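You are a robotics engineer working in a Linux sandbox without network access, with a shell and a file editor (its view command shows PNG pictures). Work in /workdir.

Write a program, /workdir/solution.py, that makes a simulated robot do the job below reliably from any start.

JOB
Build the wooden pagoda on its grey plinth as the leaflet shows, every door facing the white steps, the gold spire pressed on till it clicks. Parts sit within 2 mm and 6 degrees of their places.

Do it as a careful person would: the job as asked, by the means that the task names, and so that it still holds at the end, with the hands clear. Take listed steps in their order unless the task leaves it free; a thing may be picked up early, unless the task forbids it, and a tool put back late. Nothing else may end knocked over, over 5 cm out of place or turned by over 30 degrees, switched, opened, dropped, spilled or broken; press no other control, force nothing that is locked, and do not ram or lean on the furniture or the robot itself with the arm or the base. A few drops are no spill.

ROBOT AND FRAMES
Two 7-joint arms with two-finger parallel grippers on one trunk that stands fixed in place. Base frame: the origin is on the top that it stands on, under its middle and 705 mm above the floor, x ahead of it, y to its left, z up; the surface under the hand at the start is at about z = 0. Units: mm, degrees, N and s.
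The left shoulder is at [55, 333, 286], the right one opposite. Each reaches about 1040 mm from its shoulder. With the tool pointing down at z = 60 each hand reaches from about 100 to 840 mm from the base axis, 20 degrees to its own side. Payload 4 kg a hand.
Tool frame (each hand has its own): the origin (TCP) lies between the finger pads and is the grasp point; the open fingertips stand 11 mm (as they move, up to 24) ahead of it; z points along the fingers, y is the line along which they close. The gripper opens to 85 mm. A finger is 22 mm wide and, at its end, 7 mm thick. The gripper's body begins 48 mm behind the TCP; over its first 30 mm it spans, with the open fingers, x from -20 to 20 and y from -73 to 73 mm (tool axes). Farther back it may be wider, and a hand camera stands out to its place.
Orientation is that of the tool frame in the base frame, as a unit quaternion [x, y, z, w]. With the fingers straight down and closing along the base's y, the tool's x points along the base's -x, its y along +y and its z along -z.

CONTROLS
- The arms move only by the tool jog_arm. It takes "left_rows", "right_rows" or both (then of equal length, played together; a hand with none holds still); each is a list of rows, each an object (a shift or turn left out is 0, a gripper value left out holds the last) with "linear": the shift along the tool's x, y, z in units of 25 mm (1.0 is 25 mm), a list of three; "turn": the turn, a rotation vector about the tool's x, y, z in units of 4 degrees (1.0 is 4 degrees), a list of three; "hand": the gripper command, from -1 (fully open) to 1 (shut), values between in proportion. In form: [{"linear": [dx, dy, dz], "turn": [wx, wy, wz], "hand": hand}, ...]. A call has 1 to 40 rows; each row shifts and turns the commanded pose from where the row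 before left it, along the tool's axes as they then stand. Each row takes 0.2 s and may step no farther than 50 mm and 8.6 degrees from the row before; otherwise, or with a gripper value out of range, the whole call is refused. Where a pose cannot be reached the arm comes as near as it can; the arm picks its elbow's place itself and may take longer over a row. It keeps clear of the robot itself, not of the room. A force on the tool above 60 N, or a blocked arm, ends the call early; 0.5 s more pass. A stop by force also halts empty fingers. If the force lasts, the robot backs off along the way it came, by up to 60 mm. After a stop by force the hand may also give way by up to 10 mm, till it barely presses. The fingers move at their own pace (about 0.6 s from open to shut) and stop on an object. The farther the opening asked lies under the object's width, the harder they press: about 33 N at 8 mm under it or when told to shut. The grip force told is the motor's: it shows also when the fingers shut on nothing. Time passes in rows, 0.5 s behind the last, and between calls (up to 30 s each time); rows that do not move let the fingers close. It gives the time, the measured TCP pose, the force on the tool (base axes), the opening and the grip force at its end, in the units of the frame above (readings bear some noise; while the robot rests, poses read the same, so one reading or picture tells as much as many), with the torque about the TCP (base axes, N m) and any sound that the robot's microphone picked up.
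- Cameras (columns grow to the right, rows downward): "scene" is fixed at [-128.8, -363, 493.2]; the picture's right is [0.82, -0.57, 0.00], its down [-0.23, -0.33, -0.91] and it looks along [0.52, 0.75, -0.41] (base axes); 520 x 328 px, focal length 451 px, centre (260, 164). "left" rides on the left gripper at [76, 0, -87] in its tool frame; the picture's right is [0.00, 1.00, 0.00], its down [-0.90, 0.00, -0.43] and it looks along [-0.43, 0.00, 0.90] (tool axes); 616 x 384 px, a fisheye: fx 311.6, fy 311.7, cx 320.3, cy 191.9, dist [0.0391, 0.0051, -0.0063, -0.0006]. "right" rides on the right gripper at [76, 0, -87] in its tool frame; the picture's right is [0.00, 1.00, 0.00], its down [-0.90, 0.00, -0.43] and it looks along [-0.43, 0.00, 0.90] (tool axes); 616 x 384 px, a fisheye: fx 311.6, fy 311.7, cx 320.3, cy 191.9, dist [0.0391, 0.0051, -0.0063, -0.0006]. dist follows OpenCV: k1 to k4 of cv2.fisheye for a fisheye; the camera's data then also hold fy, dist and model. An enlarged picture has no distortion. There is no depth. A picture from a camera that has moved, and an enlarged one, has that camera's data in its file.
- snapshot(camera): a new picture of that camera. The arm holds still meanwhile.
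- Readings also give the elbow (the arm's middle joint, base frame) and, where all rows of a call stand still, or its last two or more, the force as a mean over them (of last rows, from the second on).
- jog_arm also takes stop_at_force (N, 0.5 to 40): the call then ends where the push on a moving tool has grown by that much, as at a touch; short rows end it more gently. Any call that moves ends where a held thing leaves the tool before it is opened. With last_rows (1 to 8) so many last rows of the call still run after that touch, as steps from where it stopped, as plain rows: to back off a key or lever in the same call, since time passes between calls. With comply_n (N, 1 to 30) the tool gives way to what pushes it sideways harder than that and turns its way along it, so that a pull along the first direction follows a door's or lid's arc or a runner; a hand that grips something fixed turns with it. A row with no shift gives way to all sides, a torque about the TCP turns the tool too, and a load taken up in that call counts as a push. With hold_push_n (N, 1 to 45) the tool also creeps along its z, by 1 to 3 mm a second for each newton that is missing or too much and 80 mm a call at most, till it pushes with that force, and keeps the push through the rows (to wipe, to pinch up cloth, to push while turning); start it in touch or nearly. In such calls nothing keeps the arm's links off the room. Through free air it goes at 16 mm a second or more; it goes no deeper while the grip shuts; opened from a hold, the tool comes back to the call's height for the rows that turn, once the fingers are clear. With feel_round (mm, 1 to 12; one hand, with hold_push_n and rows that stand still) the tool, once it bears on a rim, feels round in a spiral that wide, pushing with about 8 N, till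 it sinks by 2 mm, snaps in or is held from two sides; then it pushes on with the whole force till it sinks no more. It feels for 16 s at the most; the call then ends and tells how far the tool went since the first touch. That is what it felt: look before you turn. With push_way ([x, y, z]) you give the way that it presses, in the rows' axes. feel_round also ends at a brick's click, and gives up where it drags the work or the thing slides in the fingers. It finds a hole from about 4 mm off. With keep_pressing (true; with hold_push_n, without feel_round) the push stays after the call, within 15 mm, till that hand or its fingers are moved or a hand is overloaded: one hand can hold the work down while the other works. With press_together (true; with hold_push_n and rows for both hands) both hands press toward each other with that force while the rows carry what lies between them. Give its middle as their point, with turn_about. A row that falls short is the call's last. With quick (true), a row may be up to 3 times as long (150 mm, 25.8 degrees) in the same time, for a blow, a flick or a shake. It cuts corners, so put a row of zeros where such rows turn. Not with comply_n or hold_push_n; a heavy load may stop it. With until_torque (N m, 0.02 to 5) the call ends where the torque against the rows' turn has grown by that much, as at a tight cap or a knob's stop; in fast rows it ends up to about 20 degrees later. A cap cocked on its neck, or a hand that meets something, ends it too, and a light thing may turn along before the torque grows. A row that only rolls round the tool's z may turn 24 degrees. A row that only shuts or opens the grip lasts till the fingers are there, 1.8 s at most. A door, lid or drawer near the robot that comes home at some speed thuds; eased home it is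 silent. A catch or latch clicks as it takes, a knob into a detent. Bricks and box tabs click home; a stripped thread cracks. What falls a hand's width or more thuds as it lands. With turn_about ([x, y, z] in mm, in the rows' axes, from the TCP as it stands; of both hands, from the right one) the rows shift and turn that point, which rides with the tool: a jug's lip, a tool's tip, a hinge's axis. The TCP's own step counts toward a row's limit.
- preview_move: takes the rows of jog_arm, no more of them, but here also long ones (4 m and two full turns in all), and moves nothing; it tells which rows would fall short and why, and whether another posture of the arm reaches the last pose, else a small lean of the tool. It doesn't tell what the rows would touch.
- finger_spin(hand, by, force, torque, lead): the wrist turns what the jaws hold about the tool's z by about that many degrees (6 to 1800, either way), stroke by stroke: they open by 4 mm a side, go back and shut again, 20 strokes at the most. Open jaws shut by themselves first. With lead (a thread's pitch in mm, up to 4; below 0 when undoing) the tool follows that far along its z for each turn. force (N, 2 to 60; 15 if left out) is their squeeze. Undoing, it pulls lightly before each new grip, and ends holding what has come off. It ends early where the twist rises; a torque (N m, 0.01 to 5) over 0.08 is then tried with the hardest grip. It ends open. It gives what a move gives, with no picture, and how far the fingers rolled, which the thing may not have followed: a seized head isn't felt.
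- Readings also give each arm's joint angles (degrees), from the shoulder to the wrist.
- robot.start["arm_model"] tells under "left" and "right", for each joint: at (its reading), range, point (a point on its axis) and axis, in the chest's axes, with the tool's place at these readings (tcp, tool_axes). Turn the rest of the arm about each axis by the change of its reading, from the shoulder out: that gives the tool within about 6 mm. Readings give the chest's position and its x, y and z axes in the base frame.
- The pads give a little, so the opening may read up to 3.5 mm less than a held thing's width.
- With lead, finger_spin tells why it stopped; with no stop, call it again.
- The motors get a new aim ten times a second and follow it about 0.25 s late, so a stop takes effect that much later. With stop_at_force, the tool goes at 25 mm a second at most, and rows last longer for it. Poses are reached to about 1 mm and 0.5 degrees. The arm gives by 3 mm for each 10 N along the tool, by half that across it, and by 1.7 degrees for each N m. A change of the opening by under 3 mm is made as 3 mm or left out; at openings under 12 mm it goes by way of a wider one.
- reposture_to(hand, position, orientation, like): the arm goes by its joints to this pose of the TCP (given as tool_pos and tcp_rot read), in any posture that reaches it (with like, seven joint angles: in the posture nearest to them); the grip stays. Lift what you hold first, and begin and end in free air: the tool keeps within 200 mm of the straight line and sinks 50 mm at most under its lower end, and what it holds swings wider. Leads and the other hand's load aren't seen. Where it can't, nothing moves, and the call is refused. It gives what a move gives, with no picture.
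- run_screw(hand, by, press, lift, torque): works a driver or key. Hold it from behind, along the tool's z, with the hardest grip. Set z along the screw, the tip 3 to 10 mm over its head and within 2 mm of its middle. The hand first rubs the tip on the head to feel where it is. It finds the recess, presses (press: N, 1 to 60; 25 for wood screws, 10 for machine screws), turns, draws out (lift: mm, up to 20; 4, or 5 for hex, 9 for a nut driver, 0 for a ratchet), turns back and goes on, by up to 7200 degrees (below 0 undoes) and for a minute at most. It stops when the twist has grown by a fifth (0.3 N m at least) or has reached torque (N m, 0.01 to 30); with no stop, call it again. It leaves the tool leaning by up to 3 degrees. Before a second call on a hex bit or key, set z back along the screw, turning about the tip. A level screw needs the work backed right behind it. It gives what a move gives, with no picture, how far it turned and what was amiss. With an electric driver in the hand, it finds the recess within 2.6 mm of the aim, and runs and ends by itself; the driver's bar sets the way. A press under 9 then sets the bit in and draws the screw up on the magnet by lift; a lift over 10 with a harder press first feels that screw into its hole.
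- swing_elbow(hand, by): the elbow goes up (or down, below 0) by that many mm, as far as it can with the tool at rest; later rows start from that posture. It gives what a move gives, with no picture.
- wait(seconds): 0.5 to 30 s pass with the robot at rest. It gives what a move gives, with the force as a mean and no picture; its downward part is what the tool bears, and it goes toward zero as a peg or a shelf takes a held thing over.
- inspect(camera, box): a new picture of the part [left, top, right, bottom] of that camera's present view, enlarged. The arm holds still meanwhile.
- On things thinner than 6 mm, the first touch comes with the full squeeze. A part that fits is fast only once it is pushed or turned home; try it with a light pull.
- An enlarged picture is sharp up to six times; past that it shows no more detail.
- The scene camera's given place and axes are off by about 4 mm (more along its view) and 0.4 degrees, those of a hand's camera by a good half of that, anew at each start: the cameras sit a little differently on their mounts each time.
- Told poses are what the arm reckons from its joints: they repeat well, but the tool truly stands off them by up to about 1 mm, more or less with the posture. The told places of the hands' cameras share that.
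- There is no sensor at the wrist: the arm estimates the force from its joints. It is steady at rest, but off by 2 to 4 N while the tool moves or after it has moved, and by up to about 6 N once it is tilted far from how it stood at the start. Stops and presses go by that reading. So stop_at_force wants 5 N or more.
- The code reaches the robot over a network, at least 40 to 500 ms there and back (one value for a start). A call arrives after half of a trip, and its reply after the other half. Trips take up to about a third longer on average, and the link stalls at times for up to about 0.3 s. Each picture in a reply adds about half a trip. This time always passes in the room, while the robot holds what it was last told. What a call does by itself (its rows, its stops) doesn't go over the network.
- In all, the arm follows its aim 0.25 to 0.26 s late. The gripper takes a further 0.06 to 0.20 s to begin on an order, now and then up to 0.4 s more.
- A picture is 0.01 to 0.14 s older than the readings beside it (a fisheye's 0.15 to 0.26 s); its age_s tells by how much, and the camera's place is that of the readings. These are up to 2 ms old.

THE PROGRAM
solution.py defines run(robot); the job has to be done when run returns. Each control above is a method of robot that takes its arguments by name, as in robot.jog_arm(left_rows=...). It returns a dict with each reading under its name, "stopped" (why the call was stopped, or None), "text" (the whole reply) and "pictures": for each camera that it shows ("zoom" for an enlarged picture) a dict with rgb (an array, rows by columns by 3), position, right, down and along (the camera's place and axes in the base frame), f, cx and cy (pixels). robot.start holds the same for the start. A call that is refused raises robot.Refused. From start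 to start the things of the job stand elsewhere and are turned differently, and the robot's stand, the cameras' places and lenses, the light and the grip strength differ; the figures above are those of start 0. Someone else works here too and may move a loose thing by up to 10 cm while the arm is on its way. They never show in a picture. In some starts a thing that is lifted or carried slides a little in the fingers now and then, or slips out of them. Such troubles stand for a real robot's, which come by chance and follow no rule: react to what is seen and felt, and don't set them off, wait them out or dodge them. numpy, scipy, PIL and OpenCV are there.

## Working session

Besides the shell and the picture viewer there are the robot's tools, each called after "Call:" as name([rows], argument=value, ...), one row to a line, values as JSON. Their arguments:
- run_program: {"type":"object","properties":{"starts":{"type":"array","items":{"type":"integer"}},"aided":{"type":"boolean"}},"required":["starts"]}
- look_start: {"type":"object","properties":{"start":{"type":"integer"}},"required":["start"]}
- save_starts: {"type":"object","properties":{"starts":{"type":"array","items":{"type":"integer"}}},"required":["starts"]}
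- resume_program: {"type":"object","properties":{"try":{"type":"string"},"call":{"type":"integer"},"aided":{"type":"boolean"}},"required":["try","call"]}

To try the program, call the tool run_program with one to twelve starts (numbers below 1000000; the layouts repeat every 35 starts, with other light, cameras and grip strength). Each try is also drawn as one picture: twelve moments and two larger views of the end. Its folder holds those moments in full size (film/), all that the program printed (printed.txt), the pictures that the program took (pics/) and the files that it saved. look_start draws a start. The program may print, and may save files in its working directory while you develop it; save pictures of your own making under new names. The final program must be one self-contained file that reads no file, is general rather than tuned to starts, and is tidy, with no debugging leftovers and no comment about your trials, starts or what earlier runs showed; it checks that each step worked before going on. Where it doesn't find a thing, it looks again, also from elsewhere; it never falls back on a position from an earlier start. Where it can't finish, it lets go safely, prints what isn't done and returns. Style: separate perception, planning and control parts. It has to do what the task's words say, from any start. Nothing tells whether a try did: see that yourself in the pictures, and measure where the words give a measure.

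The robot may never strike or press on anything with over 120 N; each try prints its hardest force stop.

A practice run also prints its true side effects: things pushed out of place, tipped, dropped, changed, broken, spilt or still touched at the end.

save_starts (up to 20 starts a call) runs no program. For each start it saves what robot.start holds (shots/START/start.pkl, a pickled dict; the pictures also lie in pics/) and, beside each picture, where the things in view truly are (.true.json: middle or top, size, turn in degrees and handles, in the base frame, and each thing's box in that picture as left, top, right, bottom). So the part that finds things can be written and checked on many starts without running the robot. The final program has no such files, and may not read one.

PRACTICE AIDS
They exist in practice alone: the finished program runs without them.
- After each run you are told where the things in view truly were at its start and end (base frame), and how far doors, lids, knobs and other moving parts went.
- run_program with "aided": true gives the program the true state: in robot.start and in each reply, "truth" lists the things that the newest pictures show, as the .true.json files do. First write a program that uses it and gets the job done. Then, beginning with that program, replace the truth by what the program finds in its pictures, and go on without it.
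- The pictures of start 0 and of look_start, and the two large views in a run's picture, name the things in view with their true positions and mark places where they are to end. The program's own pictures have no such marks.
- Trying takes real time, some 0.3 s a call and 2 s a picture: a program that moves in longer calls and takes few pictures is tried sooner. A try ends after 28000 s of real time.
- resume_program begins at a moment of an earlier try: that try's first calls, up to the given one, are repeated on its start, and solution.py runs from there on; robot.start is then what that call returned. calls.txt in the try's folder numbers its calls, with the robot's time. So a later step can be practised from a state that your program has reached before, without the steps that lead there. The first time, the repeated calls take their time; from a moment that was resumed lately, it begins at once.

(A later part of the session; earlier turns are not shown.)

```bash
cd /workdir && cat src/a_geometry.py src/b_shapes.py src/c0_picture.py
```

```text
import collections
import functools
import itertools
from dataclasses import dataclass, field

import cv2
import numpy as np
from scipy.spatial import ConvexHull
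from scipy.spatial.distance import cdist
from scipy.spatial.transform import Rotation

# ======================================================================
# Geometry
# ======================================================================
UP = np.array([0.0, 0.0, 1.0])
POINTING_DOWN = np.diag([-1.0, 1.0, -1.0])


def unit(v):
    v = np.asarray(v, float)
    return v / np.maximum(np.linalg.norm(v, axis=-1, keepdims=True), 1e-12)


def wrap(degrees, period=360.0):
    return (degrees + period / 2) % period - period / 2


def spin(axis, degrees):
    """Rotation matrices about one axis, for one angle or an array of them."""
    x, y, z = axis
    cross = np.array([[0, -z, y], [z, 0, -x], [-y, x, 0]], float)
    a = np.radians(degrees)[..., None, None]
    return np.eye(3) + np.sin(a) * cross + (1 - np.cos(a)) * (cross @ cross)


def pose(position=(0, 0, 0), rotation=np.eye(3)):
    T = np.eye(4)
    T[:3, :3], T[:3, 3] = rotation, position
    return T


def upright(position, yaw=0.0):
    return pose(position, spin(UP, yaw))


def inverse(T):
    return pose(-T[:3, :3].T @ T[:3, 3], T[:3, :3].T)


def apply(T, points):
    return np.asarray(points, float) @ T[:3, :3].T + T[:3, 3]


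def shifted(T, shift):
    return pose(T[:3, 3] + shift, T[:3, :3])


def yaw_of(T):
    return np.degrees(np.arctan2(T[1, 0] - T[0, 1], T[0, 0] + T[1, 1]))


def tilt_of(T):
    return np.degrees(np.arccos(np.clip(T[2, 2], -1, 1)))


def turn_between(A, B):
    """Rotation vector in degrees that takes frame A to frame B, in A's axes."""
    return np.degrees(Rotation.from_matrix(A[:3, :3].T @ B[:3, :3]).as_rotvec())


def turned(degrees):
    return Rotation.from_rotvec(np.radians(degrees)).as_matrix()


def nudged(T, pivot, change):
    """The pose after a shift and a turn (six numbers, base axes) about one of its own points."""
    R = turned(change[3:]) @ T[:3, :3]
    return pose(apply(T, pivot) + change[:3] - R @ pivot, R)


def tool_axes(yaw, pitch=0.0):
    """Fingers down, turned about the vertical, then leant about the closing line."""
    return spin(UP, yaw) @ POINTING_DOWN @ spin((0, 1, 0), pitch)


class Solid:
    """A convex body of one colour: the hull of its corners."""

    def __init__(self, corners, colour):
        self.corners, self.colour = np.asarray(corners, float), colour
        hull = ConvexHull(self.corners)
        self.middle = self.corners.mean(0)
        self.triangles, self.facets = self.corners[hull.simplices], hull.equations
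        self.planes = np.unique(hull.equations.round(5), axis=0)
        pairs = [(i, j, np.delete(hull.simplices[i], k)) for i, row in enumerate(hull.neighbors)
                 for k, j in enumerate(row) if i < j]
        self.sides = np.array([p[:2] for p in pairs])
        self.edges = self.corners[np.array([p[2] for p in pairs])]

    def outline(self, eye, spacing):
        """Points and directions along the outline that is seen from the eye."""
        facing = self.facets[:, :3] @ eye + self.facets[:, 3] > 0
        a, b = self.edges[facing[self.sides[:, 0]] != facing[self.sides[:, 1]]].transpose(1, 0, 2)
        lengths = np.linalg.norm(b - a, axis=1)
        ends = np.cumsum(lengths)
        along = np.arange(spacing / 2, ends[-1] if len(ends) else 0, spacing)
        i = np.searchsorted(ends[:-1], along)
        directions = unit(b - a)[i]
        return b[i] - directions * (ends[i] - along)[:, None], directions

    def skin(self, spacing):
        """Points spread evenly over the surface, with their normals."""
        a, b, c = self.triangles.transpose(1, 0, 2)
        ends = np.cumsum(np.linalg.norm(np.cross(b - a, c - a), axis=1) / 2)
        i = np.searchsorted(ends[:-1], np.arange(0.5, ends[-1] / spacing ** 2) * spacing ** 2)
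        u, v = (np.arange(len(i)) * np.array([[0.754878], [0.569840]]) + 0.5) % 1
        u, v = np.where(u + v > 1, [1 - u, 1 - v], [u, v])
        return a[i] + u[:, None] * (b - a)[i] + v[:, None] * (c - a)[i], self.facets[i, :3]

    def hides(self, eye, points, margin=-0.25):
        """Whether the body, grown by the margin, stands between the eye and each point."""
        start = self.planes[:, :3] @ eye + self.planes[:, 3] - margin
        rate = (points - eye) @ self.planes[:, :3].T
        rate[np.abs(rate) < 1e-9] = 1e-9
        t = -start / rate
        return np.where(rate < 0, t, 0).max(1).clip(0) < np.where(rate > 0, t, 1).min(1).clip(None, 1)

    def distance(self, points):
        """Distance of the points from the body; somewhat short off its edges."""
        return (points @ self.planes[:, :3].T + self.planes[:, 3]).max(-1)


def block(x, y, z, colour):
    return Solid(list(itertools.product(x, y, z)), colour)


def square(profile, colour):
    """A square body through (height, width) pairs."""
    return Solid([(sx * w / 2, sy * w / 2, z) for z, w in profile for sx in (-1, 1) for sy in (-1, 1)], colour)


def lathed(profile, colour):
    """A round body through (height, diameter) pairs."""
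    angles = np.linspace(0, 2 * np.pi, 24, endpoint=False)
    return Solid([(d / 2 * np.cos(a), d / 2 * np.sin(a), z) for z, d in profile for a in angles], colour)


def hidden(eye, points, bodies, margin=-0.25):
    """Whether any of the (solids, pose) bodies hides each point from the eye."""
    result = np.zeros(len(points), bool)
    for solids, T in bodies:
        back = inverse(T)
        local_eye, local = apply(back, eye), apply(back, points)
        for solid in solids:
            result |= solid.hides(local_eye, local, margin)
    return result


# ======================================================================
# The kit (each part's origin is the middle of its underside, -y its front)
# ======================================================================
TENON = 10.0
TRAY_FLOOR = 6.0
TRAY_RIM = 14.0


@dataclass(eq=False)
class Part:
    name: str
    kind: str
    colour: str
    solids: list
    width: float
    seat: float         # height at which the next part rests on this one
    grip_width: float
    grip_span: tuple    # heights between which the pads may bear
    period: float       # turn after which its shape repeats; 0 if round
    rests: tuple        # tilts at which it lies still on a level surface
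    extras: list = field(default_factory=list)

    @property
    def corners(self):
        return np.vstack([solid.corners for solid in self.solids])

    def shell(self):
        """Points along the edges of its main body."""
        edges = self.solids[0].edges
        points = np.linspace(edges[:, 0], edges[:, 1], 5).reshape(-1, 3)
        return points[np.unique(np.round(points / 12), axis=0, return_index=True)[1]]

    @property
    def height(self):
        return self.corners[:, 2].max()

    @property
    def middle(self):
        return np.array([0, 0, self.height / 2])

    def foot(self, T):
        """The height of its lowest point in this pose."""
        return apply(T, self.corners)[:, 2].min()


def tenon(foot, width):
    return square([(foot, width), (foot + TENON - 1.5, width), (foot + TENON, width - 3)], "wood")


def storey(size, width, tenon_width):
    solids = [square([(0, width), (34, width)], "red"), tenon(34, tenon_width)]
    return Part(f"{size} storey", "storey", "red", solids, width, 34, width, (11, 34), 90, (0, 90, 180))


def roof(size, width, collar, top, seat=26):
    solids = [square([(0, width), (4, width), (16, collar + 2)], "green"),
              square([(16, collar), (26, collar)], "gold"), *top]
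    inner, outer = collar / 2 + 1, width / 2 + 1
    ribs = [Solid(apply(upright((0, 0, 0), yaw), [(r + s, r - s, z + up) for r, z in ((inner, 15), (outer, 5))
                                                  for s in (-1.5, 1.5) for up in (0, 4)]), "gold")
            for yaw in (0, 90, 180, 270)]
    return Part(f"{size} roof", "roof", "green", solids, width, seat, collar, (17.5, 26), 90, (0, 145), ribs)


def slab(width, foot, top):
    """A tier of the plinth, with eased edges and cut back at the front for the steps."""
    half = width / 2
    return Solid([(x, y, z) for z, ease in ((foot, 1), (foot + 1, 0), (top - 1, 0), (top, 1))
                  for x in (ease - half, half - ease) for y in (ease + 5 - half, half - ease)], "grey")


STEPS = [block((-19.8, 19.8), (-69, -54), (0, 8.5), "white"), block((-19.8, 19.8), (-53, -40), (15, 19.5), "white")]
PLINTH = Part("plinth", "plinth", "grey", [slab(120, 0, 16), slab(92, 14, 24), tenon(24, 28), *STEPS], 120, 24, 0, (0, 0), 360, (0,))
SPIRE = Part("spire", "spire", "gold", [
    lathed([(0, 20), (16, 20), (19, 12)], "gold"), lathed([(19, 11), (23, 16), (27, 9)], "gold"),
    lathed([(27, 8), (30, 11), (40, 2)], "gold")], 20, 40, 20, (6, 16), 0, (0, 90))
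PIN = [lathed([(26, 10), (28, 10)], "wood"), lathed([(28, 6), (35, 6), (36, 4)], "wood")]
LEAFLET_ORDER = [
    storey("large", 56, 28), roof("large", 100, 34, [tenon(26, 24)]),
    storey("medium", 48, 24), roof("medium", 86, 30, [tenon(26, 20)]),
    storey("small", 40, 20), roof("small", 72, 26, PIN, 28), SPIRE]
KIT = [PLINTH, *LEAFLET_ORDER]


def fingertip(opening):
    """How far the fingertips stand ahead of the TCP; their linkage swings them forward."""
    return np.sqrt(57.15 ** 2 - (opening / 2 - 5) ** 2) - 32.0


def pads(opening):
    tip = fingertip(opening)
    profile = ((10.8, 37.5), (10.8, 4), (9.6, 1.2), (6.8, 0))
    return [Solid([(sx * x, sy * (opening / 2 + y), tip - back) for x, back in profile for sx in (-1, 1) for y in (0, 7)],
                  "grey") for sy in (-1, 1)]


@functools.cache
def hand_solids(opening):
    """The parts of the gripper that its own camera sees, in the tool frame."""
    tip, half = fingertip(opening), opening / 2
    fingers = [block((-11, 11), (s * (half + 6), s * (half + 14)), (tip - 40, tip - 6), "black") for s in (-1, 1)]
    links = [Solid([(x, s * y, z) for x in (-19, 19) for y, z in
                    ((half - 2, tip - 40), (half + 30, tip - 36), (half + 32, tip - 52), (70, -85), (10, -85))], "black")
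             for s in (-1, 1)]
    return [*pads(opening), *fingers, *links]


# ======================================================================
# Perception
# ======================================================================
WORK_AREA = np.array([[-150, -1000], [750, 1000]])


def ramp(values, zero, one):
    return np.clip((values - zero) / (one - zero), 0, 1)


class Picture:
    """A picture with its camera; `white` is the colour that a neutral grey has in it."""

    def __init__(self, data, white=(1, 1, 1)):
        self.rgb = np.asarray(data["rgb"]).astype(np.float32) * np.float32(np.mean(white) / np.array(white))
        self.height, self.width = self.rgb.shape[:2]
        axes = np.array([data["right"], data["down"], data["along"]], float).T
        self.axes = Rotation.from_matrix(axes).as_matrix()
        self.eye = np.array(data["position"], float)
        self.focal = np.array([data["f"], data.get("fy", data["f"])], float)
        self.centre = np.array([data["cx"], data["cy"]], float) - 0.5
        self.fisheye = np.array(data["dist"], float) if data.get("model") == "fisheye" else None

    @property
    def pose(self):
        return pose(self.eye, self.axes)

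    def colours(self):
        """How surely each pixel has each of the kit's colours, from 0 to 1."""
        r, g, b = np.log(cv2.GaussianBlur(self.rgb, (0, 0), 1.2) + 2).transpose(2, 0, 1)
        warm, yellow = r - g, g - b
        return {"red": ramp(warm, 0.42, 0.68) * ramp(yellow - 0.7 * warm, 0.25, 0.02),
                "green": ramp(warm, -0.12, -0.40) * ramp(yellow, 0.15, 0.35),
                "gold": ramp(yellow, 0.52, 0.70) * ramp(warm, -0.05, 0.10) * ramp(warm, 0.65, 0.50),
                "grey": ramp(yellow, 0.25, 0.13) * ramp(yellow, -0.30, -0.18) * ramp(np.abs(warm), 0.22, 0.13)}

    def _bent(self, angle):
        return angle * (1 + sum(k * angle ** (2 * i + 2) for i, k in enumerate(self.fisheye)))

    def project(self, points):
        c = (np.asarray(points, float) - self.eye) @ self.axes
        if self.fisheye is None:
            flat = c[..., :2] / np.maximum(c[..., 2:], 1e-3)
        else:
            r = np.maximum(np.linalg.norm(c[..., :2], axis=-1, keepdims=True), 1e-9)
            flat = c[..., :2] / r * self._bent(np.minimum(np.arctan2(r, c[..., 2:]), 1.5))
        return flat * self.focal + self.centre

    def rays(self, pixels):
        flat = (np.asarray(pixels, float) - self.centre) / self.focal
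        if self.fisheye is not None:
            r = np.maximum(np.linalg.norm(flat, axis=-1, keepdims=True), 1e-9)
            angles = np.linspace(0, 1.4, 200)
            flat = flat / r * np.tan(np.interp(r, self._bent(angles), angles))
        return unit(np.concatenate([flat, np.ones_like(flat[..., :1])], -1) @ self.axes.T)

    def on_level(self, pixels, z):
        """Where the pixels' rays meet the level plane at height z."""
        rays = self.rays(pixels)
        return self.eye + rays * (z - self.eye[2]) / np.minimum(rays[..., 2:], -1e-3)

    def inside(self, pixels, border=1.0):
        limit = np.array([self.width, self.height]) - 1 - border
        return ((pixels >= border) & (pixels <= limit)).all(-1)

    def scale(self, point):
        """Pixels per millimetre at a point."""
        offset = np.asarray(point) - self.eye
        return self.focal[0] / (np.linalg.norm(offset) if self.fisheye is not None else abs(offset @ self.axes[:, 2]))
```

```bash
cd /workdir && cat src/c1_fit.py src/c2_find.py src/d_kinematics.py
```

```text
def sample(image, pixels):
    """The image's values at fractional pixels of any array shape."""
    flat = np.asarray(pixels, np.float32).reshape(-1, 2)
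    rows = -(-len(flat) // 1024)
    grid = np.resize(flat, (rows, 1024, 2)) if len(flat) else np.zeros((1, 1, 2), np.float32)
    values = cv2.remap(image, grid, None, cv2.INTER_LINEAR, borderMode=cv2.BORDER_REPLICATE)
    return values.reshape(-1, *image.shape[2:])[:len(flat)].reshape(*np.shape(pixels)[:-1], *image.shape[2:])


def contrast_image(rgb, blur, shade):
    """Two channels of hue that shadows leave alone, and the brightness with the weight `shade`."""
    image = cv2.GaussianBlur(rgb, (0, 0), blur)
    hue = image / (image.mean(2, keepdims=True) + 8)
    level = cv2.blur(image.mean(2), (41, 41)) + 8
    return np.dstack([hue @ np.float32([[1, 0.5], [-1, 0.5], [0, -1]]), shade * image.mean(2) / level])


@dataclass
class Fit:
    pose: np.ndarray
    agreement: float    # share of the outline that lies on edges of the picture
    coverage: float     # share of the outline that the picture shows


def visible_outline(picture, solids, T, covers, extras, spacing):
    """Outline points in view, their outward directions in the picture, and their share of all."""
    eye = apply(inverse(T), picture.eye)
    parts = [solid.outline(eye, spacing) for solid in solids]
    middles = np.vstack([np.tile(solid.middle, (len(p), 1)) for solid, (p, _) in zip(solids, parts)])
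    local, directions = (np.vstack(column) for column in zip(*parts))
    own = ~hidden(eye, local, [(solids, np.eye(4))]) & ~hidden(eye, local, [(extras, np.eye(4))], 0.5)
    points = apply(T, local[own])
    pixels = picture.project(points)
    along = unit(picture.project(apply(T, local[own] + 0.2 * directions[own])) - pixels)
    normals = along[:, ::-1] * [1, -1]
    normals *= np.sign(((pixels - picture.project(apply(T, middles[own]))) * normals).sum(1))[:, None]
    shown = picture.inside(pixels, 4) & ~hidden(picture.eye, points, covers, 1.0)
    return points[shown], normals[shown], shown.mean() if len(shown) else 0.0


def edge_offsets(image, pixels, normals, reach, stride):
    """How far along each normal the best edge lies, in pixels, and its strength."""
    steps = np.arange(-np.ceil(reach / stride) - 2, np.ceil(reach / stride) + 3) * stride
    tangents = normals[:, ::-1] * [1, -1]
    grid = pixels[:, None] + steps[:, None] * normals[:, None]
    profile = sum(sample(image, grid + k * stride * tangents[:, None]) for k in (-2, 0, 2)) / 3
    slope = np.linalg.norm(profile[:, 2:] - profile[:, :-2], axis=-1)
    before, here, after = slope[:, :-2], slope[:, 1:-1], slope[:, 2:]
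    peaks = np.where((here >= before) & (here > after), here, 0)
    best = (peaks * np.exp(-0.5 * (steps[2:-2] / reach) ** 2)).argmax(1)
    a, b, c = (v[np.arange(len(best)), best] for v in (before, here, after))
    fraction = np.clip(0.5 * (a - c) / np.minimum(a - 2 * b + c, -1e-9), -0.5, 0.5)
    return steps[2:-2][best] + fraction * stride, peaks[np.arange(len(best)), best]


def fit_edges(picture, solids, guess, doubt, covers=(), extras=(), reach=4.0, axes=np.eye(3)):
    """Move a model from the guess till its outline lies on the picture's edges.

    `doubt` holds how far the guess may be off: three shifts (mm) and three turns
    (degrees) along the given axes. `reach` is the first search distance in mm.
    """
    pivot = np.mean([solid.middle for solid in solids], 0)
    centre = apply(guess, pivot)
    scale = picture.scale(centre)
    size = np.ptp(np.vstack([solid.corners for solid in solids]), axis=0).max()
    frame = np.kron(np.eye(2), axes)
    stiffness = frame @ np.diag(1 / np.maximum(doubt, 1e-3) ** 2) @ frame.T
    change, T, agreement, coverage = np.zeros(6), guess, 0.0, 0.0
    finest = max(0.6, 2.0 / scale)
    hued = len({solid.colour for solid in solids} - {"grey"}) > 0
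    for search in np.geomspace(max(reach, finest), finest, 4):
        stride = max(1.0, search * scale / 8)
        image = contrast_image(picture.rgb, stride, np.interp(search - finest, (0.4, 1.8), (0.5, 0.1)) if hued else 0.6)
        for _ in range(3):
            points, normals, coverage = visible_outline(picture, solids, T, covers, extras, size / 45)
            if len(points) < 12:
                return Fit(guess, 0.0, coverage)
            pixels = picture.project(points)
            offsets, strength = edge_offsets(image, pixels, normals, search * scale, stride)
            offsets, trust = offsets / scale, np.clip(strength / 0.12, 0, 1) ** 2
            arms = points - centre - change[:3]
            motions = [np.tile(e, (len(arms), 1)) for e in np.eye(3)] + [np.cross(e, arms) * np.pi / 180 for e in np.eye(3)]
            J = np.stack([((picture.project(points + 0.1 * m) - pixels) * normals).sum(1) for m in motions], 1) / (0.1 * scale)
            step = np.zeros(6)
            for tolerance in (2, 1, 0.6, 0.4, 0.35, 0.35):
                weights = trust / (1 + ((offsets - J @ step) / (tolerance * search)) ** 2) ** 2 * (12 / len(points)) / (0.2 * search) ** 2
                step = np.linalg.solve(J.T @ (J * weights[:, None]) + stiffness, J.T @ (weights * offsets) - stiffness @ change)
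            change += step
            T = nudged(guess, pivot, change)
            agreement = np.mean((np.abs(offsets - J @ step) < 0.75 * finest) & (strength > 0.03))
    return Fit(T, agreement, coverage)


@functools.cache
def skin_of(part):
    """Surface points of a part, their normals, and which of them have its main colour."""
    skins = [solid.skin(part.width / 13) for solid in part.solids]
    coloured = [np.full(len(points), solid.colour in (part.colour, "white")) for solid, (points, _) in zip(part.solids, skins)]
    return *(np.vstack(column) for column in zip(*skins)), np.concatenate(coloured)


def colour_pattern(part, T, eye):
    """Points that should show the part's colour, and points on it and round it that should not."""
    eye = apply(inverse(T), eye)
    points, normals, coloured = skin_of(part)
    facing = (unit(eye - points) * normals).sum(1)
    seen = facing > 0.25 + 0.75 * (np.arange(len(points)) * 0.618034 % 1)
    seen &= ~hidden(eye, points, [(part.solids + part.extras, np.eye(4))])
    rims = []
    for solid in part.solids:
        rim, directions = solid.outline(eye, part.width / 12)
        across = unit(np.cross(directions, rim - eye))
        rims.append(rim + across * np.sign((across * (rim - solid.middle)).sum(1))[:, None] * (1.5 + 0.03 * part.width))
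    rim = np.vstack(rims)
    rim = rim[~hidden(eye, eye + 2 * (rim - eye), [(part.solids, np.eye(4))], 1.0)]
    return [apply(T, group) for group in (points[seen & coloured], points[seen & ~coloured], rim)]


def colour_scores(picture, part, T, shifts, covers=()):
    """How well the part's colour pattern matches at each shift of its pose; 1 is perfect."""
    coloured, plain, rim = colour_pattern(part, T, picture.eye)
    backdrop = [([solid for solid in solids if solid.colour == part.colour], place) for solids, place in covers]
    means = []
    for points in coloured, plain, rim[~hidden(picture.eye, 3 * rim - 2 * picture.eye, backdrop, 1.0)]:
        points = points[~hidden(picture.eye, points, covers, 1.0)]
        pixels = picture.project(points + np.reshape(shifts, (-1, 1, 3)))
        shown = picture.inside(pixels)
        means.append((sample(picture.colours[part.colour], pixels) * shown).sum(1) / np.maximum(shown.sum(1), len(points) / 2 + 8))
    return means[0] - np.maximum(means[1] - 0.15, means[2])


def match_colour(picture, part, guess, radius, yaws=(0,), covers=()):
    """The best score and pose among level shifts and turns of the guess."""
    step = max(1.0, part.width / 20, radius / 12)
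    line = np.arange(-np.ceil(radius / step), np.ceil(radius / step) + 1) * step
    shifts = np.array([(x, y, 0) for x in line for y in line])
    middle, best = apply(guess, part.middle), (-1.0, guess)
    for yaw in yaws:
        T = upright(middle, yaw) @ upright(-middle) @ guess
        scores = colour_scores(picture, part, T, shifts, covers) - 0.01 * np.linalg.norm(shifts, axis=1) / max(radius, 1)
        best = max(best, (scores.max(), shifted(T, shifts[scores.argmax()])), key=lambda found: found[0])
    return best


def all_yaws(part, T):
    """The turns about the vertical that give a part in this pose a new look."""
    period = part.period if tilt_of(T) < 5 else 360
    return np.arange(0, max(period, 1), 10)


def colour_patches(picture, part, level, covers, cell=1.5):
    """Middles and half sizes of the patches that could be the part, on a map of the level within reach."""
    mask = (picture.colours[part.colour] > 0.5).astype(np.uint8)
    for solids, T in covers:
        for solid in solids:
            if solid.colour in (part.colour, "wood"):
                grown = solid.corners + 4 * unit(solid.corners - solid.middle)
                cv2.fillConvexPoly(mask, cv2.convexHull(picture.project(apply(T, grown)).clip(-9999, 9999).astype(np.int32)), 0)
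    frame = picture.on_level(list(itertools.product((0, picture.width), (0, picture.height))), level)[:, :2]
    low, high = (np.clip(corner, *WORK_AREA) for corner in (frame.min(0), frame.max(0)))
    grid = np.stack(np.broadcast_arrays(*np.meshgrid(*(np.arange(a, b + cell, cell) for a, b in zip(low, high))), level), -1)
    pixels = picture.project(grid)
    mask = sample(mask, pixels) * picture.inside(pixels, 0)
    gap, speck = (np.ones((2 * int(size / cell) + 1,) * 2, np.uint8) for size in (5 if part.extras else 2, part.width / 11))
    mask = cv2.morphologyEx(cv2.morphologyEx(mask, cv2.MORPH_CLOSE, gap), cv2.MORPH_OPEN, speck)
    for contour in cv2.findContours(mask, cv2.RETR_LIST, cv2.CHAIN_APPROX_SIMPLE)[0]:
        if 0.4 < cv2.contourArea(cv2.convexHull(contour)) * (cell / part.width) ** 2 < 6:
            outline = grid[contour[:, 0, 1], contour[:, 0, 0]]
            yield (outline.min(0) + outline.max(0)) / 2, np.ptp(outline, axis=0).max() / 2


def lying(part, tip, roll=0.0, floor=TRAY_FLOOR):
    """The part at rest on the floor, tipped by an angle over an edge or, with a roll, a corner."""
    T = pose(rotation=spin((1, 0, 0), tip) @ spin(UP, roll))
    return shifted(T, UP * (floor - part.foot(T)))


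def settled(part, T):
    """The pose into which the part tips, over its lowest corner, when it is let go."""
    turn = min((tilt_of(T) - rest for rest in part.rests), key=abs)
    corner = part.corners[apply(T, part.corners)[:, 2].argmin()]
    return nudged(T, corner, np.array([0, 0, 0, *turn * unit(np.cross(T[:3, 2], UP))]))


def fallen_stances(part, floor):
    """The ways in which a part may lie after a fall."""
    return [lying(part, tip, roll, floor) for tip in (0, 15, 30, 50, 70, 90, 115, 145, 180)
            for roll in ((0, 45) if part.period and tip % 90 else (0,))]


def set_in_line(part, stance, eye, point):
    """The part in this stance with its middle on the line of sight through a point."""
    middle = apply(stance, part.middle)
    return shifted(stance, eye + (point - eye) * (middle[2] - eye[2]) / (point[2] - eye[2]) - middle)


def matches(picture, part, stances, point, radius, covers):
    """Colour scores and rough poses near a line of sight, for each stance and quarter turn; the best first."""
    found = []
    for stance in stances:
        guess, yaws = set_in_line(part, stance, picture.eye, point), all_yaws(part, stance)
        found += [match_colour(picture, part, guess, radius, quarter, covers)
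                  for quarter in np.array_split(yaws, max(1, len(yaws) // 9))]
    return sorted(found, key=lambda match: -match[0])


def candidates(picture, part, stances, covers):
    """Scores and rough poses of all that looks like the part in one of these stances."""
    found = [matches(picture, part, stances, middle, 8 + max(0, half - part.width / 2) * 0.7, covers)[0]
             for middle, half in colour_patches(picture, part, part.foot(stances[0]) + part.height / 3, covers)]
    return sorted((match for match in found if match[0] > 0.4), key=lambda match: -match[0])


@dataclass
class Sighting:
    pose: np.ndarray
    colour: float
    agreement: float
    coverage: float

    @property
    def quality(self):
        return self.colour + self.agreement

    @property
    def good(self):
        return self.coverage > 0.35 and self.agreement > 0.65 and self.quality > (1.15 if self.agreement > 0.95 else 1.35)


def best_of(sightings):
    return max(sightings, key=lambda sighting: sighting.quality)


def judge(picture, part, guess, doubt, covers, axes=np.eye(3), reach=5.0):
    """Fit the part's outline from the guess, and rate the result."""
    fit = fit_edges(picture, part.solids, guess, doubt, covers, part.extras, reach, axes)
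    return Sighting(fit.pose, colour_scores(picture, part, fit.pose, np.zeros(3), covers)[0], fit.agreement, fit.coverage)


def measure(picture, part, guess, doubt, covers, axes=np.eye(3)):
    """The part's pose near the guess; a doubtful fit is tried again from poses round it."""
    best = best_of(judge(picture, part, guess, doubt, covers, axes, reach) for reach in (5.0, 1.5))
    scatter = np.random.default_rng(0).normal(size=(60, 6)) * doubt @ np.kron(np.eye(2), axes).T
    for spread in (1.5, 0.5):
        if best.agreement > 0.9:
            break
        starts = [nudged(guess, part.middle, spread * change) for change in scatter]
        starts.sort(key=lambda T: -colour_scores(picture, part, T, np.zeros(3), covers)[0])
        best = best_of([best, *(judge(picture, part, T, doubt, covers, axes) for T in starts[:3]),
                        judge(picture, part, best.pose, doubt, covers, axes, 1.5)])
        guess = best.pose
    return best


def recognise(picture, part, stances, point, doubt, covers):
    """The best sighting of the part near a line of sight, in one of these stances and turned in any way."""
    best = best_of(judge(picture, part, T, doubt, covers) for _, T in matches(picture, part, stances, point, 14, covers)[:10])
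    return best_of([best, measure(picture, part, best.pose, doubt, covers)]) if best.quality > 1 else best


def steps_show(picture, T):
    """Whether the plinth in this pose has its pale steps at its front."""
    def brightness(ys, z):
        points = apply(T, [(x, y, z) for x in np.linspace(-14, 14, 8) for y in ys])
        return np.log(np.median(sample(picture.rgb, picture.project(points))) + 2)

    return brightness((-50, -47, -44), 19.5) - brightness((-35, -32, -29), 24) > 0.1


def wall_kinds(picture, part, T, covers=()):
    """'door', 'window' or None for a storey's front, right, back and left wall."""
    kinds = []
    for yaw in (0, 90, 180, 270):
        wall = T @ upright((0, 0, 0), yaw) @ pose((0, -part.width / 2, 0))
        patches = [apply(wall, [(x * part.width, 0, z) for x in xs for z in zs])
                   for zs in ((4, 5.5, 7), np.linspace(14, 21, 8)) for xs in (np.linspace(-0.1, 0.1, 9), (-0.38, 0.38))]
        points = np.vstack(patches)
        facing = unit(picture.eye - wall[:3, 3]) @ -wall[:3, 1]
        if facing < 0.15 or hidden(picture.eye, points, covers, 1.0).any() or not picture.inside(picture.project(points)).all():
            kinds.append(None)
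            continue
        colours = np.array([np.log(sample(picture.rgb, picture.project(patch)).mean(0) + 2) for patch in patches])
        (foot_red, _, _), (red, green, _) = colours[::2] - colours[1::2]
        kinds.append("door" if max(foot_red, red) < -0.4 else "window" if foot_red > -0.45 and red > 0 and green > 0.3 else None)
    return kinds


def read_fingers(picture, tool, opening):
    """From the open pads: the camera's misplacement (tool axes) and the colour of grey."""
    fit = max((fit_edges(picture, pads(opening), tool @ pose((0, 0, depth)), [4, 4, 4, 0, 0, 0]) for depth in (-4, 0, 4)),
              key=lambda found: found.agreement)
    tip = fingertip(opening)
    sides = [(10.8, s * (opening / 2 + y), tip - back) for s in (-1, 1) for y in (3.5, 4.5, 5.5) for back in range(7, 33)]
    white = sample(picture.rgb, picture.project(apply(fit.pose, sides))).mean(0)
    return fit.agreement, -apply(inverse(tool), fit.pose[:3, 3]), white


# ======================================================================
# Planning
# ======================================================================
OPEN = 85.0
GRIP_PLAY = 16.0        # how much wider than a part the fingers come and go
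LOOK_HEIGHT = 70.0      # how far over a grasp the hand stops to look
WRIST_ROLL = 140.0      # beyond this roll the arm would swing its elbow out
MOUNTING_LEAN = {"storey": 35, "roof": 35, "spire": 14}     # the most that the hand leans against what it mounts


class Kinematics:
    """One arm's chain of joints; the upper arm's roll selects the posture."""

    def __init__(self, model, chest):
        self.points = apply(chest, model["point"])
        self.axes = unit(np.array(model["axis"]) @ chest[:3, :3].T)
        self.tool = chest @ pose(model["tcp"], Rotation.from_matrix(np.array(model["tool_axes"]).T).as_matrix())
        self.low, self.high = np.array(model["range"], float).T
        for j, angle in enumerate(model["at"]):
            R = spin(self.axes[j], -angle)
            undo = pose(self.points[j] - R @ self.points[j], R)
            self.points[j + 1:] = apply(undo, self.points[j + 1:])
            self.axes[j + 1:] = self.axes[j + 1:] @ R.T
            self.tool = undo @ self.tool
        self.shoulder = self._foot(0, self.points[1])
        self.wrist = self._foot(4, self.points[5])

    def _foot(self, j, point):
        return self.points[j] + self.axes[j] * ((point - self.points[j]) @ self.axes[j])

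    def forward(self, q):
        """Joint points (n, 7, 3) and tool poses (n, 4, 4) for joint angles (n, 7)."""
        q = np.atleast_2d(q)
        T = np.tile(np.eye(4), (len(q), 1, 1))
        points = np.empty((len(q), 7, 3))
        for j in range(7):
            points[:, j] = T[:, :3, :3] @ self.points[j] + T[:, :3, 3]
            step = np.tile(np.eye(4), (len(q), 1, 1))
            step[:, :3, :3] = spin(self.axes[j], q[:, j])
            step[:, :3, 3] = self.points[j] - step[:, :3, :3] @ self.points[j]
            T = T @ step
        return points, T @ self.tool

    @staticmethod
    def _angle(axis, a, b):
        a, b = (v - (v @ axis)[..., None] * axis for v in (a, b))
        return np.degrees(np.arctan2(np.cross(a, b) @ axis, (a * b).sum(-1)))

    def _angle_pair(self, j, a, b, side):
        """Angles of the square joints j and j + 1 that carry vector a to vector b."""
        first, second = self.axes[j], self.axes[j + 1]
        u, v = b @ first, a @ second
        w = side * np.sqrt((b * b).sum(-1) - u * u - v * v)
        between = u[..., None] * first + v[..., None] * second + w[..., None] * np.cross(first, second)
        return self._angle(first, between, b), self._angle(second, a, between)

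    def solve(self, tools, roll=0.0):
        """Elbow-up joint angles (n, 7) for tool poses (n, 4, 4); NaN out of reach."""
        tools = np.asarray(tools).reshape(-1, 4, 4)
        A, P = self.axes, self.points
        q = np.zeros((len(tools), 7))
        q[:, 2] = roll
        reach = tools[:, :3, :3] @ apply(inverse(self.tool), self.wrist) + tools[:, :3, 3] - self.shoulder
        upper = spin(A[2], -q[:, 2]) @ (self.shoulder - P[2]) + P[2] - P[3]
        fore = self.wrist - P[3]
        with np.errstate(invalid="ignore"):
            aside = (upper - fore) @ A[3]
            a, b = (np.sqrt((v * v).sum(-1) - (v @ A[3]) ** 2) for v in (upper, fore))
            inner = np.arccos((a * a + b * b + aside ** 2 - (reach ** 2).sum(-1)) / (2 * a * b))
            q[:, 3] = wrap(self._angle(A[3], fore, upper) - np.degrees(inner))
            bent = spin(A[3], q[:, 3]) @ fore + P[3] - P[2]
            rolled = (spin(A[2], q[:, 2]) @ bent[..., None])[..., 0] + P[2] - self.shoulder
            q[:, 0], q[:, 1] = self._angle_pair(0, rolled, reach, np.sign(np.cross(A[0], A[1])[0]))
            arm = spin(A[0], q[:, 0]) @ spin(A[1], q[:, 1]) @ spin(A[2], q[:, 2]) @ spin(A[3], q[:, 3])
            rest = arm.transpose(0, 2, 1) @ tools[:, :3, :3] @ self.tool[:3, :3].T
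            side = np.sign(np.cross(A[4], A[5])[0] * A[6][2])
            q[:, 4], q[:, 5] = self._angle_pair(4, np.tile(A[6], (len(q), 1)), rest @ A[6], side)
            last = (spin(A[4], q[:, 4]) @ spin(A[5], q[:, 5])).transpose(0, 2, 1) @ rest
            q[:, 6] = self._angle(A[6], A[5], last @ A[5])
        return q

    def slack(self, q):
        """Degrees left to the nearest joint limit; negative out of reach."""
        return np.nan_to_num(np.minimum(q - self.low, self.high - q).min(-1), nan=-99.0)
```

```bash
cd /workdir && cat src/e_plan.py
```

```text
@dataclass
class Load:
    """A part in the fingers: its pose in the tool frame, and the width between the pads."""
    part: Part
    grip: np.ndarray
    width: float

    @property
    def lean(self):
        return 180 - tilt_of(self.grip)

    def tool_for(self, T):
        return T @ inverse(self.grip)


@dataclass
class Grips:
    """Ways to hold a part: its poses in the tool frame, their costs, and the width between the pads."""
    poses: np.ndarray
    costs: np.ndarray
    width: float


def hand_spheres(opening, load=None):
    """Centres in the tool frame and radii of spheres round the hand, its camera and its load."""
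    tip, half = fingertip(opening), opening / 2
    spheres = [(x, s * (half + 6), tip - back, 6) for x in (-5, 5) for s in (-1, 1) for back in (6, 18, 30)]
    spheres += [(0, s * y, z, r) for s in (-1, 1) for y, z, r in ((half + 14, tip - 52, 19), (52, -68, 22))]
    spheres += [(0, 0, z, 43) for z in (-90, -135, -180, -225, -270)] + [(80, y, -100, 25) for y in (-15, 15)]
    if load:
        spheres += [(*point, 1) for point in apply(load.grip, load.part.shell)]
    return np.array(spheres)[:, :3], np.array(spheres)[:, 3]


def arm_spheres(kinematics, q, opening, load=None):
    """Centres (n, m, 3) and radii (m) of spheres round an arm, from its upper arm outward."""
    points, tools = kinematics.forward(q)
    shares = np.linspace(0.25, 1, 5)[:, None]
    links = [points[:, None, a] * (1 - shares) + points[:, None, b] * shares for a, b in ((1, 3), (3, 5))]
    centres, radii = hand_spheres(opening, load)
    hand = centres @ tools[:, :3, :3].transpose(0, 2, 1) + tools[:, None, :3, 3]
    return np.concatenate([*links, hand], 1), np.concatenate([np.full(5, 52), np.full(5, 47), radii])


class Room:
    """Where the parts are, and how much space one arm has while the other rests."""

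    def __init__(self, arms):
        self.arms = arms
        self.places = {}                # poses of the resting parts
        self.traces = {}                # where the lost parts were last
        self.spots = {}                 # level places on which the parts have stood
        self.tried = []                 # tool poses that led to nothing
        self.ground = np.empty((0, 2))  # outline of the area from the robot out to the kit
        self.headroom = TRAY_RIM        # height under which the hands do not cross it

    def note(self, part, T):
        self.places[part] = T
        self.traces.pop(part, None)
        corners = apply(T, part.corners)[:, :2]
        points = np.vstack([self.ground, corners, corners * (0, 1) + (self.arms[0].base[0], 0)])
        self.ground = points[ConvexHull(points).vertices]

    def bodies(self, without=()):
        return [(part.solids + part.extras, T) for part, T in self.places.items() if part not in without]

    def crossing_height(self):
        return max([self.headroom, *(apply(T, part.corners)[:, 2].max() for part, T in self.traces.items())])

    def _off_parts(self, centres, radii, without):
        gaps = np.full(centres.shape[:2], 99.0)
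        for solids, T in self.bodies(without):
            local = apply(inverse(T), centres)
            near = np.linalg.norm(local, axis=-1) - radii < 130
            for solid in solids:
                gaps[near] = np.minimum(gaps[near], solid.distance(local[near]) - np.broadcast_to(radii, near.shape)[near])
        return gaps.min(1)

    def _off_robot(self, arm, centres, radii):
        other = next(one for one in self.arms if one is not arm)
        posts = [(*one.base[:2], z, 52) for one in self.arms for z in range(0, 350, 40)]
        posts = np.array(posts + [(0, 0, z, 50) for z in range(0, 1100, 50)])
        others, sizes = arm_spheres(other.kinematics, other.resting, OPEN)
        others, sizes = np.vstack([posts[:, :3], others[0]]), np.concatenate([posts[:, 3], sizes])
        gaps = cdist(centres[:, 2:].reshape(-1, 3), others).reshape(len(centres), -1, len(others)) - sizes
        return (gaps.min(2) - radii[2:]).min(1)

    def _off_surroundings(self, centres, radii):
        """Unknown things stand round the kit, so the arms keep inside a funnel over it."""
        if not len(self.ground):
            return np.full(len(centres), 99.0)
        planes = ConvexHull(self.ground).equations
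        outside = (centres[..., :2] @ planes[:, :2].T + planes[:, 2]).max(-1)
        height = centres[..., 2]
        over_slope = np.maximum((height - 1.8 * (outside - 45)) / 2.06, height - 280)
        sides = [arm.base[1] for arm in self.arms]
        left, right = max(self.ground[:, 1].max() + 65, max(sides) + 85), min(self.ground[:, 1].min() - 65, min(sides) - 85)
        walls = [left - centres[..., 1], centres[..., 1] - right, max(self.ground[:, 0].max() + 240, 620) - centres[..., 0]]
        return (np.minimum.reduce([over_slope, *walls]) - radii)[:, 2:].min(1)

    def clearance(self, arm, q, opening, load=None, without=(), floor=-np.inf):
        """The least gap, for each posture, between the arm and all that it must not touch.

        Only the fingertips and the load may go under the trays' rims, and nothing under the floor.
        """
        centres, radii = arm_spheres(arm.kinematics, np.nan_to_num(q), opening, load)
        floors = np.where(radii > 6, max(floor, TRAY_RIM), floor)
        return np.minimum.reduce([self._off_parts(centres, radii, without), self._off_robot(arm, centres, radii) - 10,
                                  self._off_surroundings(centres, radii), (centres[..., 2] - radii - floors).min(1)])

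    def strain(self, arm, tools, opening, load=None, without=()):
        """A cost for each tool pose that grows near obstacles, joint limits and failures; infinite beyond."""
        q = arm.kinematics.solve(tools)
        slack = np.minimum(arm.kinematics.slack(q), np.nan_to_num(np.minimum(q[:, 3] - 18, WRIST_ROLL - np.abs(q[:, 6]))))
        cost = np.full(len(q), np.inf)
        usable = slack > 2
        if usable.any():
            gaps = self.clearance(arm, q[usable], opening, load, without)
            cost[usable] = (np.where(gaps > -3, 4 * ramp(gaps, 20, 0) ** 2 + 40 * ramp(gaps, 0, -3), np.inf)
                            + 4 * ramp(slack[usable], 12, 2) ** 2 + np.abs(q[usable, 6]) / 180)
        for T in self.tried:
            change = tools - T
            cost += 6 * ramp(np.linalg.norm(change[:, :3, 3], axis=1) / 80 + np.linalg.norm(change[:, :3, :3], axis=(1, 2)), 1, 0)
        return cost


def raised(tools, height):
    tools = np.array(tools)
    tools[..., 2, 3] += height
    return tools


def drawn_back(tool, distance):
    """The tool moved as nearly upward as it can go without crossing its closing line."""
    return shifted(tool, distance * unit(UP - tool[2, 1] * tool[:3, 1]))


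def line(A, B, step, turn=7.0):
    """Tool poses from A to B in even steps, without A."""
    shift, rotation = B[:3, 3] - A[:3, 3], turn_between(A, B)
    count = int(np.ceil(max(np.linalg.norm(shift) / step, np.linalg.norm(rotation) / turn, 1e-6)))
    return [pose(A[:3, 3] + shift * k / count, A[:3, :3] @ turned(rotation * k / count)) for k in range(1, count + 1)]


def thinned(tools, step):
    """As few of the closely set tool poses as keep the steps between them short; without the first."""
    kept = [tools[0]]
    for before, T in zip(tools, tools[1:]):
        if len(line(kept[-1], T, step)) > 1:
            kept.append(before)
    return [*kept[1:], tools[-1]]


def swing(postures, step):
    """Postures along straight lines through the given ones, no more than `step` degrees apart; without the first."""
    return np.vstack([np.linspace(a, b, int(np.abs(b - a)[:6].max() / step) + 2)[1:] for a, b in zip(postures, postures[1:])])


def climb(arm, tool, posture, height):
    """The postures in which the tool rises straight to a height; None if it cannot."""
    if height <= tool[2, 3]:
        return posture[None]
    q = arm.kinematics.solve(line(tool, raised(tool, height - tool[2, 3]), 15), posture[2])
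    return q if arm.kinematics.slack(q).min() > 1 and q[-1, 3] > 15 else None


def detours(arm, first, last):
    """Postures to pass through between two others: none, then ever more folded up on the way."""
    yield []
    for share in (0.3, 0.6, 1.0):
        folded = [q + share * (arm.resting - q) * [0, 1, 1, 1, 1, 1, 0] for q in (first, last)]
        yield from ([folded[0]], [folded[1]], folded)


def plan_route(room, arm, goal, posture=None):
    """The simplest clear way to the goal: how far to rise, postures to swing through, how far to sink; or None."""
    posture = arm.kinematics.solve(goal)[0] if posture is None else posture
    margin = min(20, room.clearance(arm, np.array([arm.joints, posture]), arm.opening, arm.load).min() - 2)
    ends = []
    for tool, q in (arm.tool, arm.joints), (goal, posture):
        climbs = {max(0, height - tool[2, 3]): climb(arm, tool, q, height) for height in range(0, 481, 30)}
        ends.append([(rise, path[-1], room.clearance(arm, path, arm.opening, arm.load).min())
                     for rise, path in climbs.items() if path is not None])
    pairs = sorted(itertools.product(*ends), key=lambda pair: max(pair[0][0] + arm.tool[2, 3], pair[1][0] + goal[2, 3]))
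    routes = itertools.zip_longest(*(detours(arm, first[1], last[1]) for first, last in pairs))
    best = (min(0, margin - 3), None)
    for ways in routes:
        for ((up, first, rising), (down, last, sinking)), way in zip(pairs, ways):
            gap, postures = min(rising, sinking), [first, *way, last]
            if gap > best[0]:
                gap = min(gap, room.clearance(arm, swing(postures, 1), arm.opening, arm.load, floor=room.crossing_height()).min())
            if gap > best[0]:
                best = (gap, (up, postures, down))
            if gap >= margin:
                return best[1]
        if best[0] > margin / 2:
            break
    return best[1]


@functools.cache
def wall_grips(part, steepest):
    """Ways to hold a part between two walls, with the hand leant by up to so many degrees."""
    low, high = part.grip_span
    leans = [lean for lean in (*range(0, 36, 7), *range(42, 181, 6)) if lean <= steepest]
    poses, costs = [], []
    for yaw, lean in itertools.product(range(0, 360, part.period or 30), {*leans, *(-lean for lean in leans)}):
        axes = tool_axes(yaw, lean)
        if abs(lean) <= MOUNTING_LEAN[part.kind]:
            depth = min((high - low) / 2, 11)
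            bearing = low - depth * axes[2, 2] + 9 * abs(axes[2, 0])
        else:
            bearing, depth = (19, 6) if part.kind == "storey" else (9, 0.5)
        poses.append(inverse(pose(UP * bearing - axes[:, 2] * (fingertip(part.grip_width) - depth), axes)))
        costs.append(min(abs(lean), 42) / (5 if part.kind == "storey" else 3))
    return Grips(np.array(poses), np.array(costs), part.grip_width)


@functools.cache
def eave_grips(part, depth=18):
    """Ways to pinch a roof by an eave, between its underside and its slope."""
    width = 4 + 12 * depth / ((part.width - part.grip_width) / 2 - 1)
    point = (0, depth - part.width / 2 - fingertip(width), width / 2)
    tools = [upright((0, 0, 0), yaw) @ pose(point, spin((1, 0, 0), -90) @ spin(UP, roll))
             for yaw in range(0, 360, 90) for roll in (0, 180)]
    return Grips(np.linalg.inv(tools), np.zeros(len(tools)), width - 1.5)


def mounting_grips(part):
    return wall_grips(part, MOUNTING_LEAN[part.kind])


def righting_grips(part, T):
    """The grips with which a part in this pose can be set more upright."""
    if part.kind != "roof":
        return wall_grips(part, 180)
    return eave_grips(part) if tilt_of(T) > 60 else mounting_grips(part)


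def seats_like(part, T):
    """All poses that count as the same place for the part."""
    return [T] if part.kind == "storey" else [T @ upright((0, 0, 0), yaw) for yaw in range(0, 360, part.period or 30)]


def station_costs(room, arm, part, poses, grips):
    """The cost (poses, grips) of taking or leaving the part in each pose with each grip."""
    tools = np.array(poses)[:, None] @ np.linalg.inv(grips.poses)
    tips = np.vstack([pad.corners for pad in pads(grips.width)])
    lowest = (tools[..., 2, :3] @ tips.T).min(-1) + tools[..., 2, 3] - np.array([[part.foot(T)] for T in poses])
    lean = np.degrees(np.arccos(np.clip(-tools[..., 2, 2], -1, 1)))
    usable = (lowest > 0.5) & (lean < 62) & np.isfinite(grips.costs)
    usable &= (np.abs(tools[..., 2, 1]) < 0.45) | (part.kind == "roof")
    cost = np.where(usable, lean / 25 + 12 * np.abs(tools[..., 2, 1]), np.inf)
    if usable.any():
        cost[usable] += (room.strain(arm, tools[usable], grips.width + GRIP_PLAY, without=[part])
                         + room.strain(arm, raised(tools[usable], LOOK_HEIGHT), OPEN, without=[part]))
    return cost


def transfer_costs(room, arm, part, grips, poses, goals, extra):
    """The cost (poses, grips) of taking the part from each pose to the best goal; the goals cost `extra`."""
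    taking = station_costs(room, arm, part, poses, grips) + grips.costs
    grips = Grips(grips.poses, taking.min(0), grips.width)
    return taking + (station_costs(room, arm, part, goals, grips) + np.reshape(extra, (-1, 1))).min(0)


def plan_transfer(room, part, grips, goals, extra=0.0):
    """The arm and load with which the part goes most easily to one of the goals; or (None, None)."""
    best = (np.inf, None, None)
    for arm in room.arms if len(goals) else []:
        cost = transfer_costs(room, arm, part, grips, [room.places[part]], goals, extra)[0]
        best = min(best, (cost.min(), arm, Load(part, grips.poses[cost.argmin()], grips.width)), key=lambda plan: plan[0])
    return best[1:]


def plan_goal(room, arm, goals, extra=0.0):
    """The goal at which the arm can leave its load most easily; or None."""
    if len(goals):
        grips = Grips(arm.load.grip[None], np.zeros(1), arm.load.width)
        cost = station_costs(room, arm, arm.load.part, goals, grips)[:, 0] + extra
        if np.isfinite(cost.min()):
            return goals[cost.argmin()]
    return None


def free_spots(room, part, near):
    """Level places that have room for the part, with the widths of what stood there; the nearest first."""
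    spots = []
    for owner, spot in room.spots.items():
        gaps = [np.linalg.norm((T - spot)[:2, 3]) - 0.6 * (other.width + part.width)
                for other, T in room.places.items() if other is not part]
        if owner.width >= part.width and min(gaps, default=1) > (-12 if owner is part else 0):
            spots.append((spot, owner.width))
    return sorted(spots, key=lambda spot: np.linalg.norm((spot[0] - near)[:2, 3]))


def righting_stages(part, now):
    """The stances in which a part may be let go, stage by stage from upright back to its present one."""
    tips = [(0,)]
    if tilt_of(now) > 60:
        tips = {"storey": [(0, 20)], "roof": [(35, 50)], "spire": tips}[part.kind]
    if tilt_of(now) > 135 and part.kind == "storey":
        tips.append((90, 105))
    stages = [[lying(part, tip, roll, 0) for tip in stage for roll in (range(0, 360, 90) if tip else [0])] for stage in tips]
    return [*stages, [raised(now, -part.foot(now))]]


def plan_stopovers(room, part, now, seats):
    """Poses in which the part can be left for a new grip, and the costs of going on from them to a seat."""
    spots = free_spots(room, part, now)[:4]
    stopovers, costs = [], []
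    goals, extra = seats, 0.0
    for stances in righting_stages(part, now) if spots else []:
        poses, own = [], []
        for (spot, width), yaw, T in itertools.product(spots, range(0, 360, 30), stances):
            poses.append(spot @ upright((0, 0, 0), yaw) @ shifted(T, apply(settled(part, T), part.middle) * (-1, -1, 0)))
            overhangs = part.period and yaw % 90 and width < 1.3 * part.width
            tumble = abs(tilt_of(T) - tilt_of(settled(part, T)))
            own.append(np.linalg.norm((spot - now)[:2, 3]) / 100 + (8 if overhangs else 0) + tumble / 6)
        rests = [settled(part, T) for T in poses]
        grips = righting_grips(part, rests[0]) if stopovers else mounting_grips(part)
        onward = np.min([transfer_costs(room, arm, part, grips, rests, goals, extra).min(1) for arm in room.arms], 0)
        goals, extra = poses, own + np.minimum(onward, np.min(extra) + 60) + 10
        stopovers, costs = stopovers + goals, [*costs, *extra]
    return stopovers, np.array(costs)


def in_view(room, arm, tool, points, without=()):
    """Which points the hand's camera would see from this tool pose."""
    shown = arm.lens.inside(arm.pixels(points, tool), 12)
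    return shown & ~hidden(apply(tool, arm.eye), points, arm.covers(tool) + room.bodies(without), 2.0)


def views_of(point, distance):
    """Tool poses that have the point in the picture, from many sides."""
    spots = [(10, 0), (-15, 0), (-15, 0.5), (-15, -0.5), (45, 0.55), (45, -0.55)]
    return np.array([pose(point, tool_axes(yaw, lean)) @ pose((-x, -side * (distance + 87), -distance))
                     for yaw in range(0, 360, 30) for lean in (0, 18, -18) for x, side in spots])


def plan_view(room, arms, tools, worth):
    """The arm and tool pose with the most `worth(arm, tool)` for the least cost; or (None, None)."""
    best = (-np.inf, None, None)
    for arm in arms:
        cost = room.strain(arm, tools, arm.opening, arm.load)
        cost += np.nan_to_num(np.abs(arm.kinematics.solve(tools) - arm.joints).max(1)) / 60
        for i in np.flatnonzero(np.isfinite(cost)):
            value = worth(arm, tools[i])
            if value > 0:
                best = max(best, (20 * value - cost[i], arm, tools[i]), key=lambda view: view[0])
    return best[1:]
```

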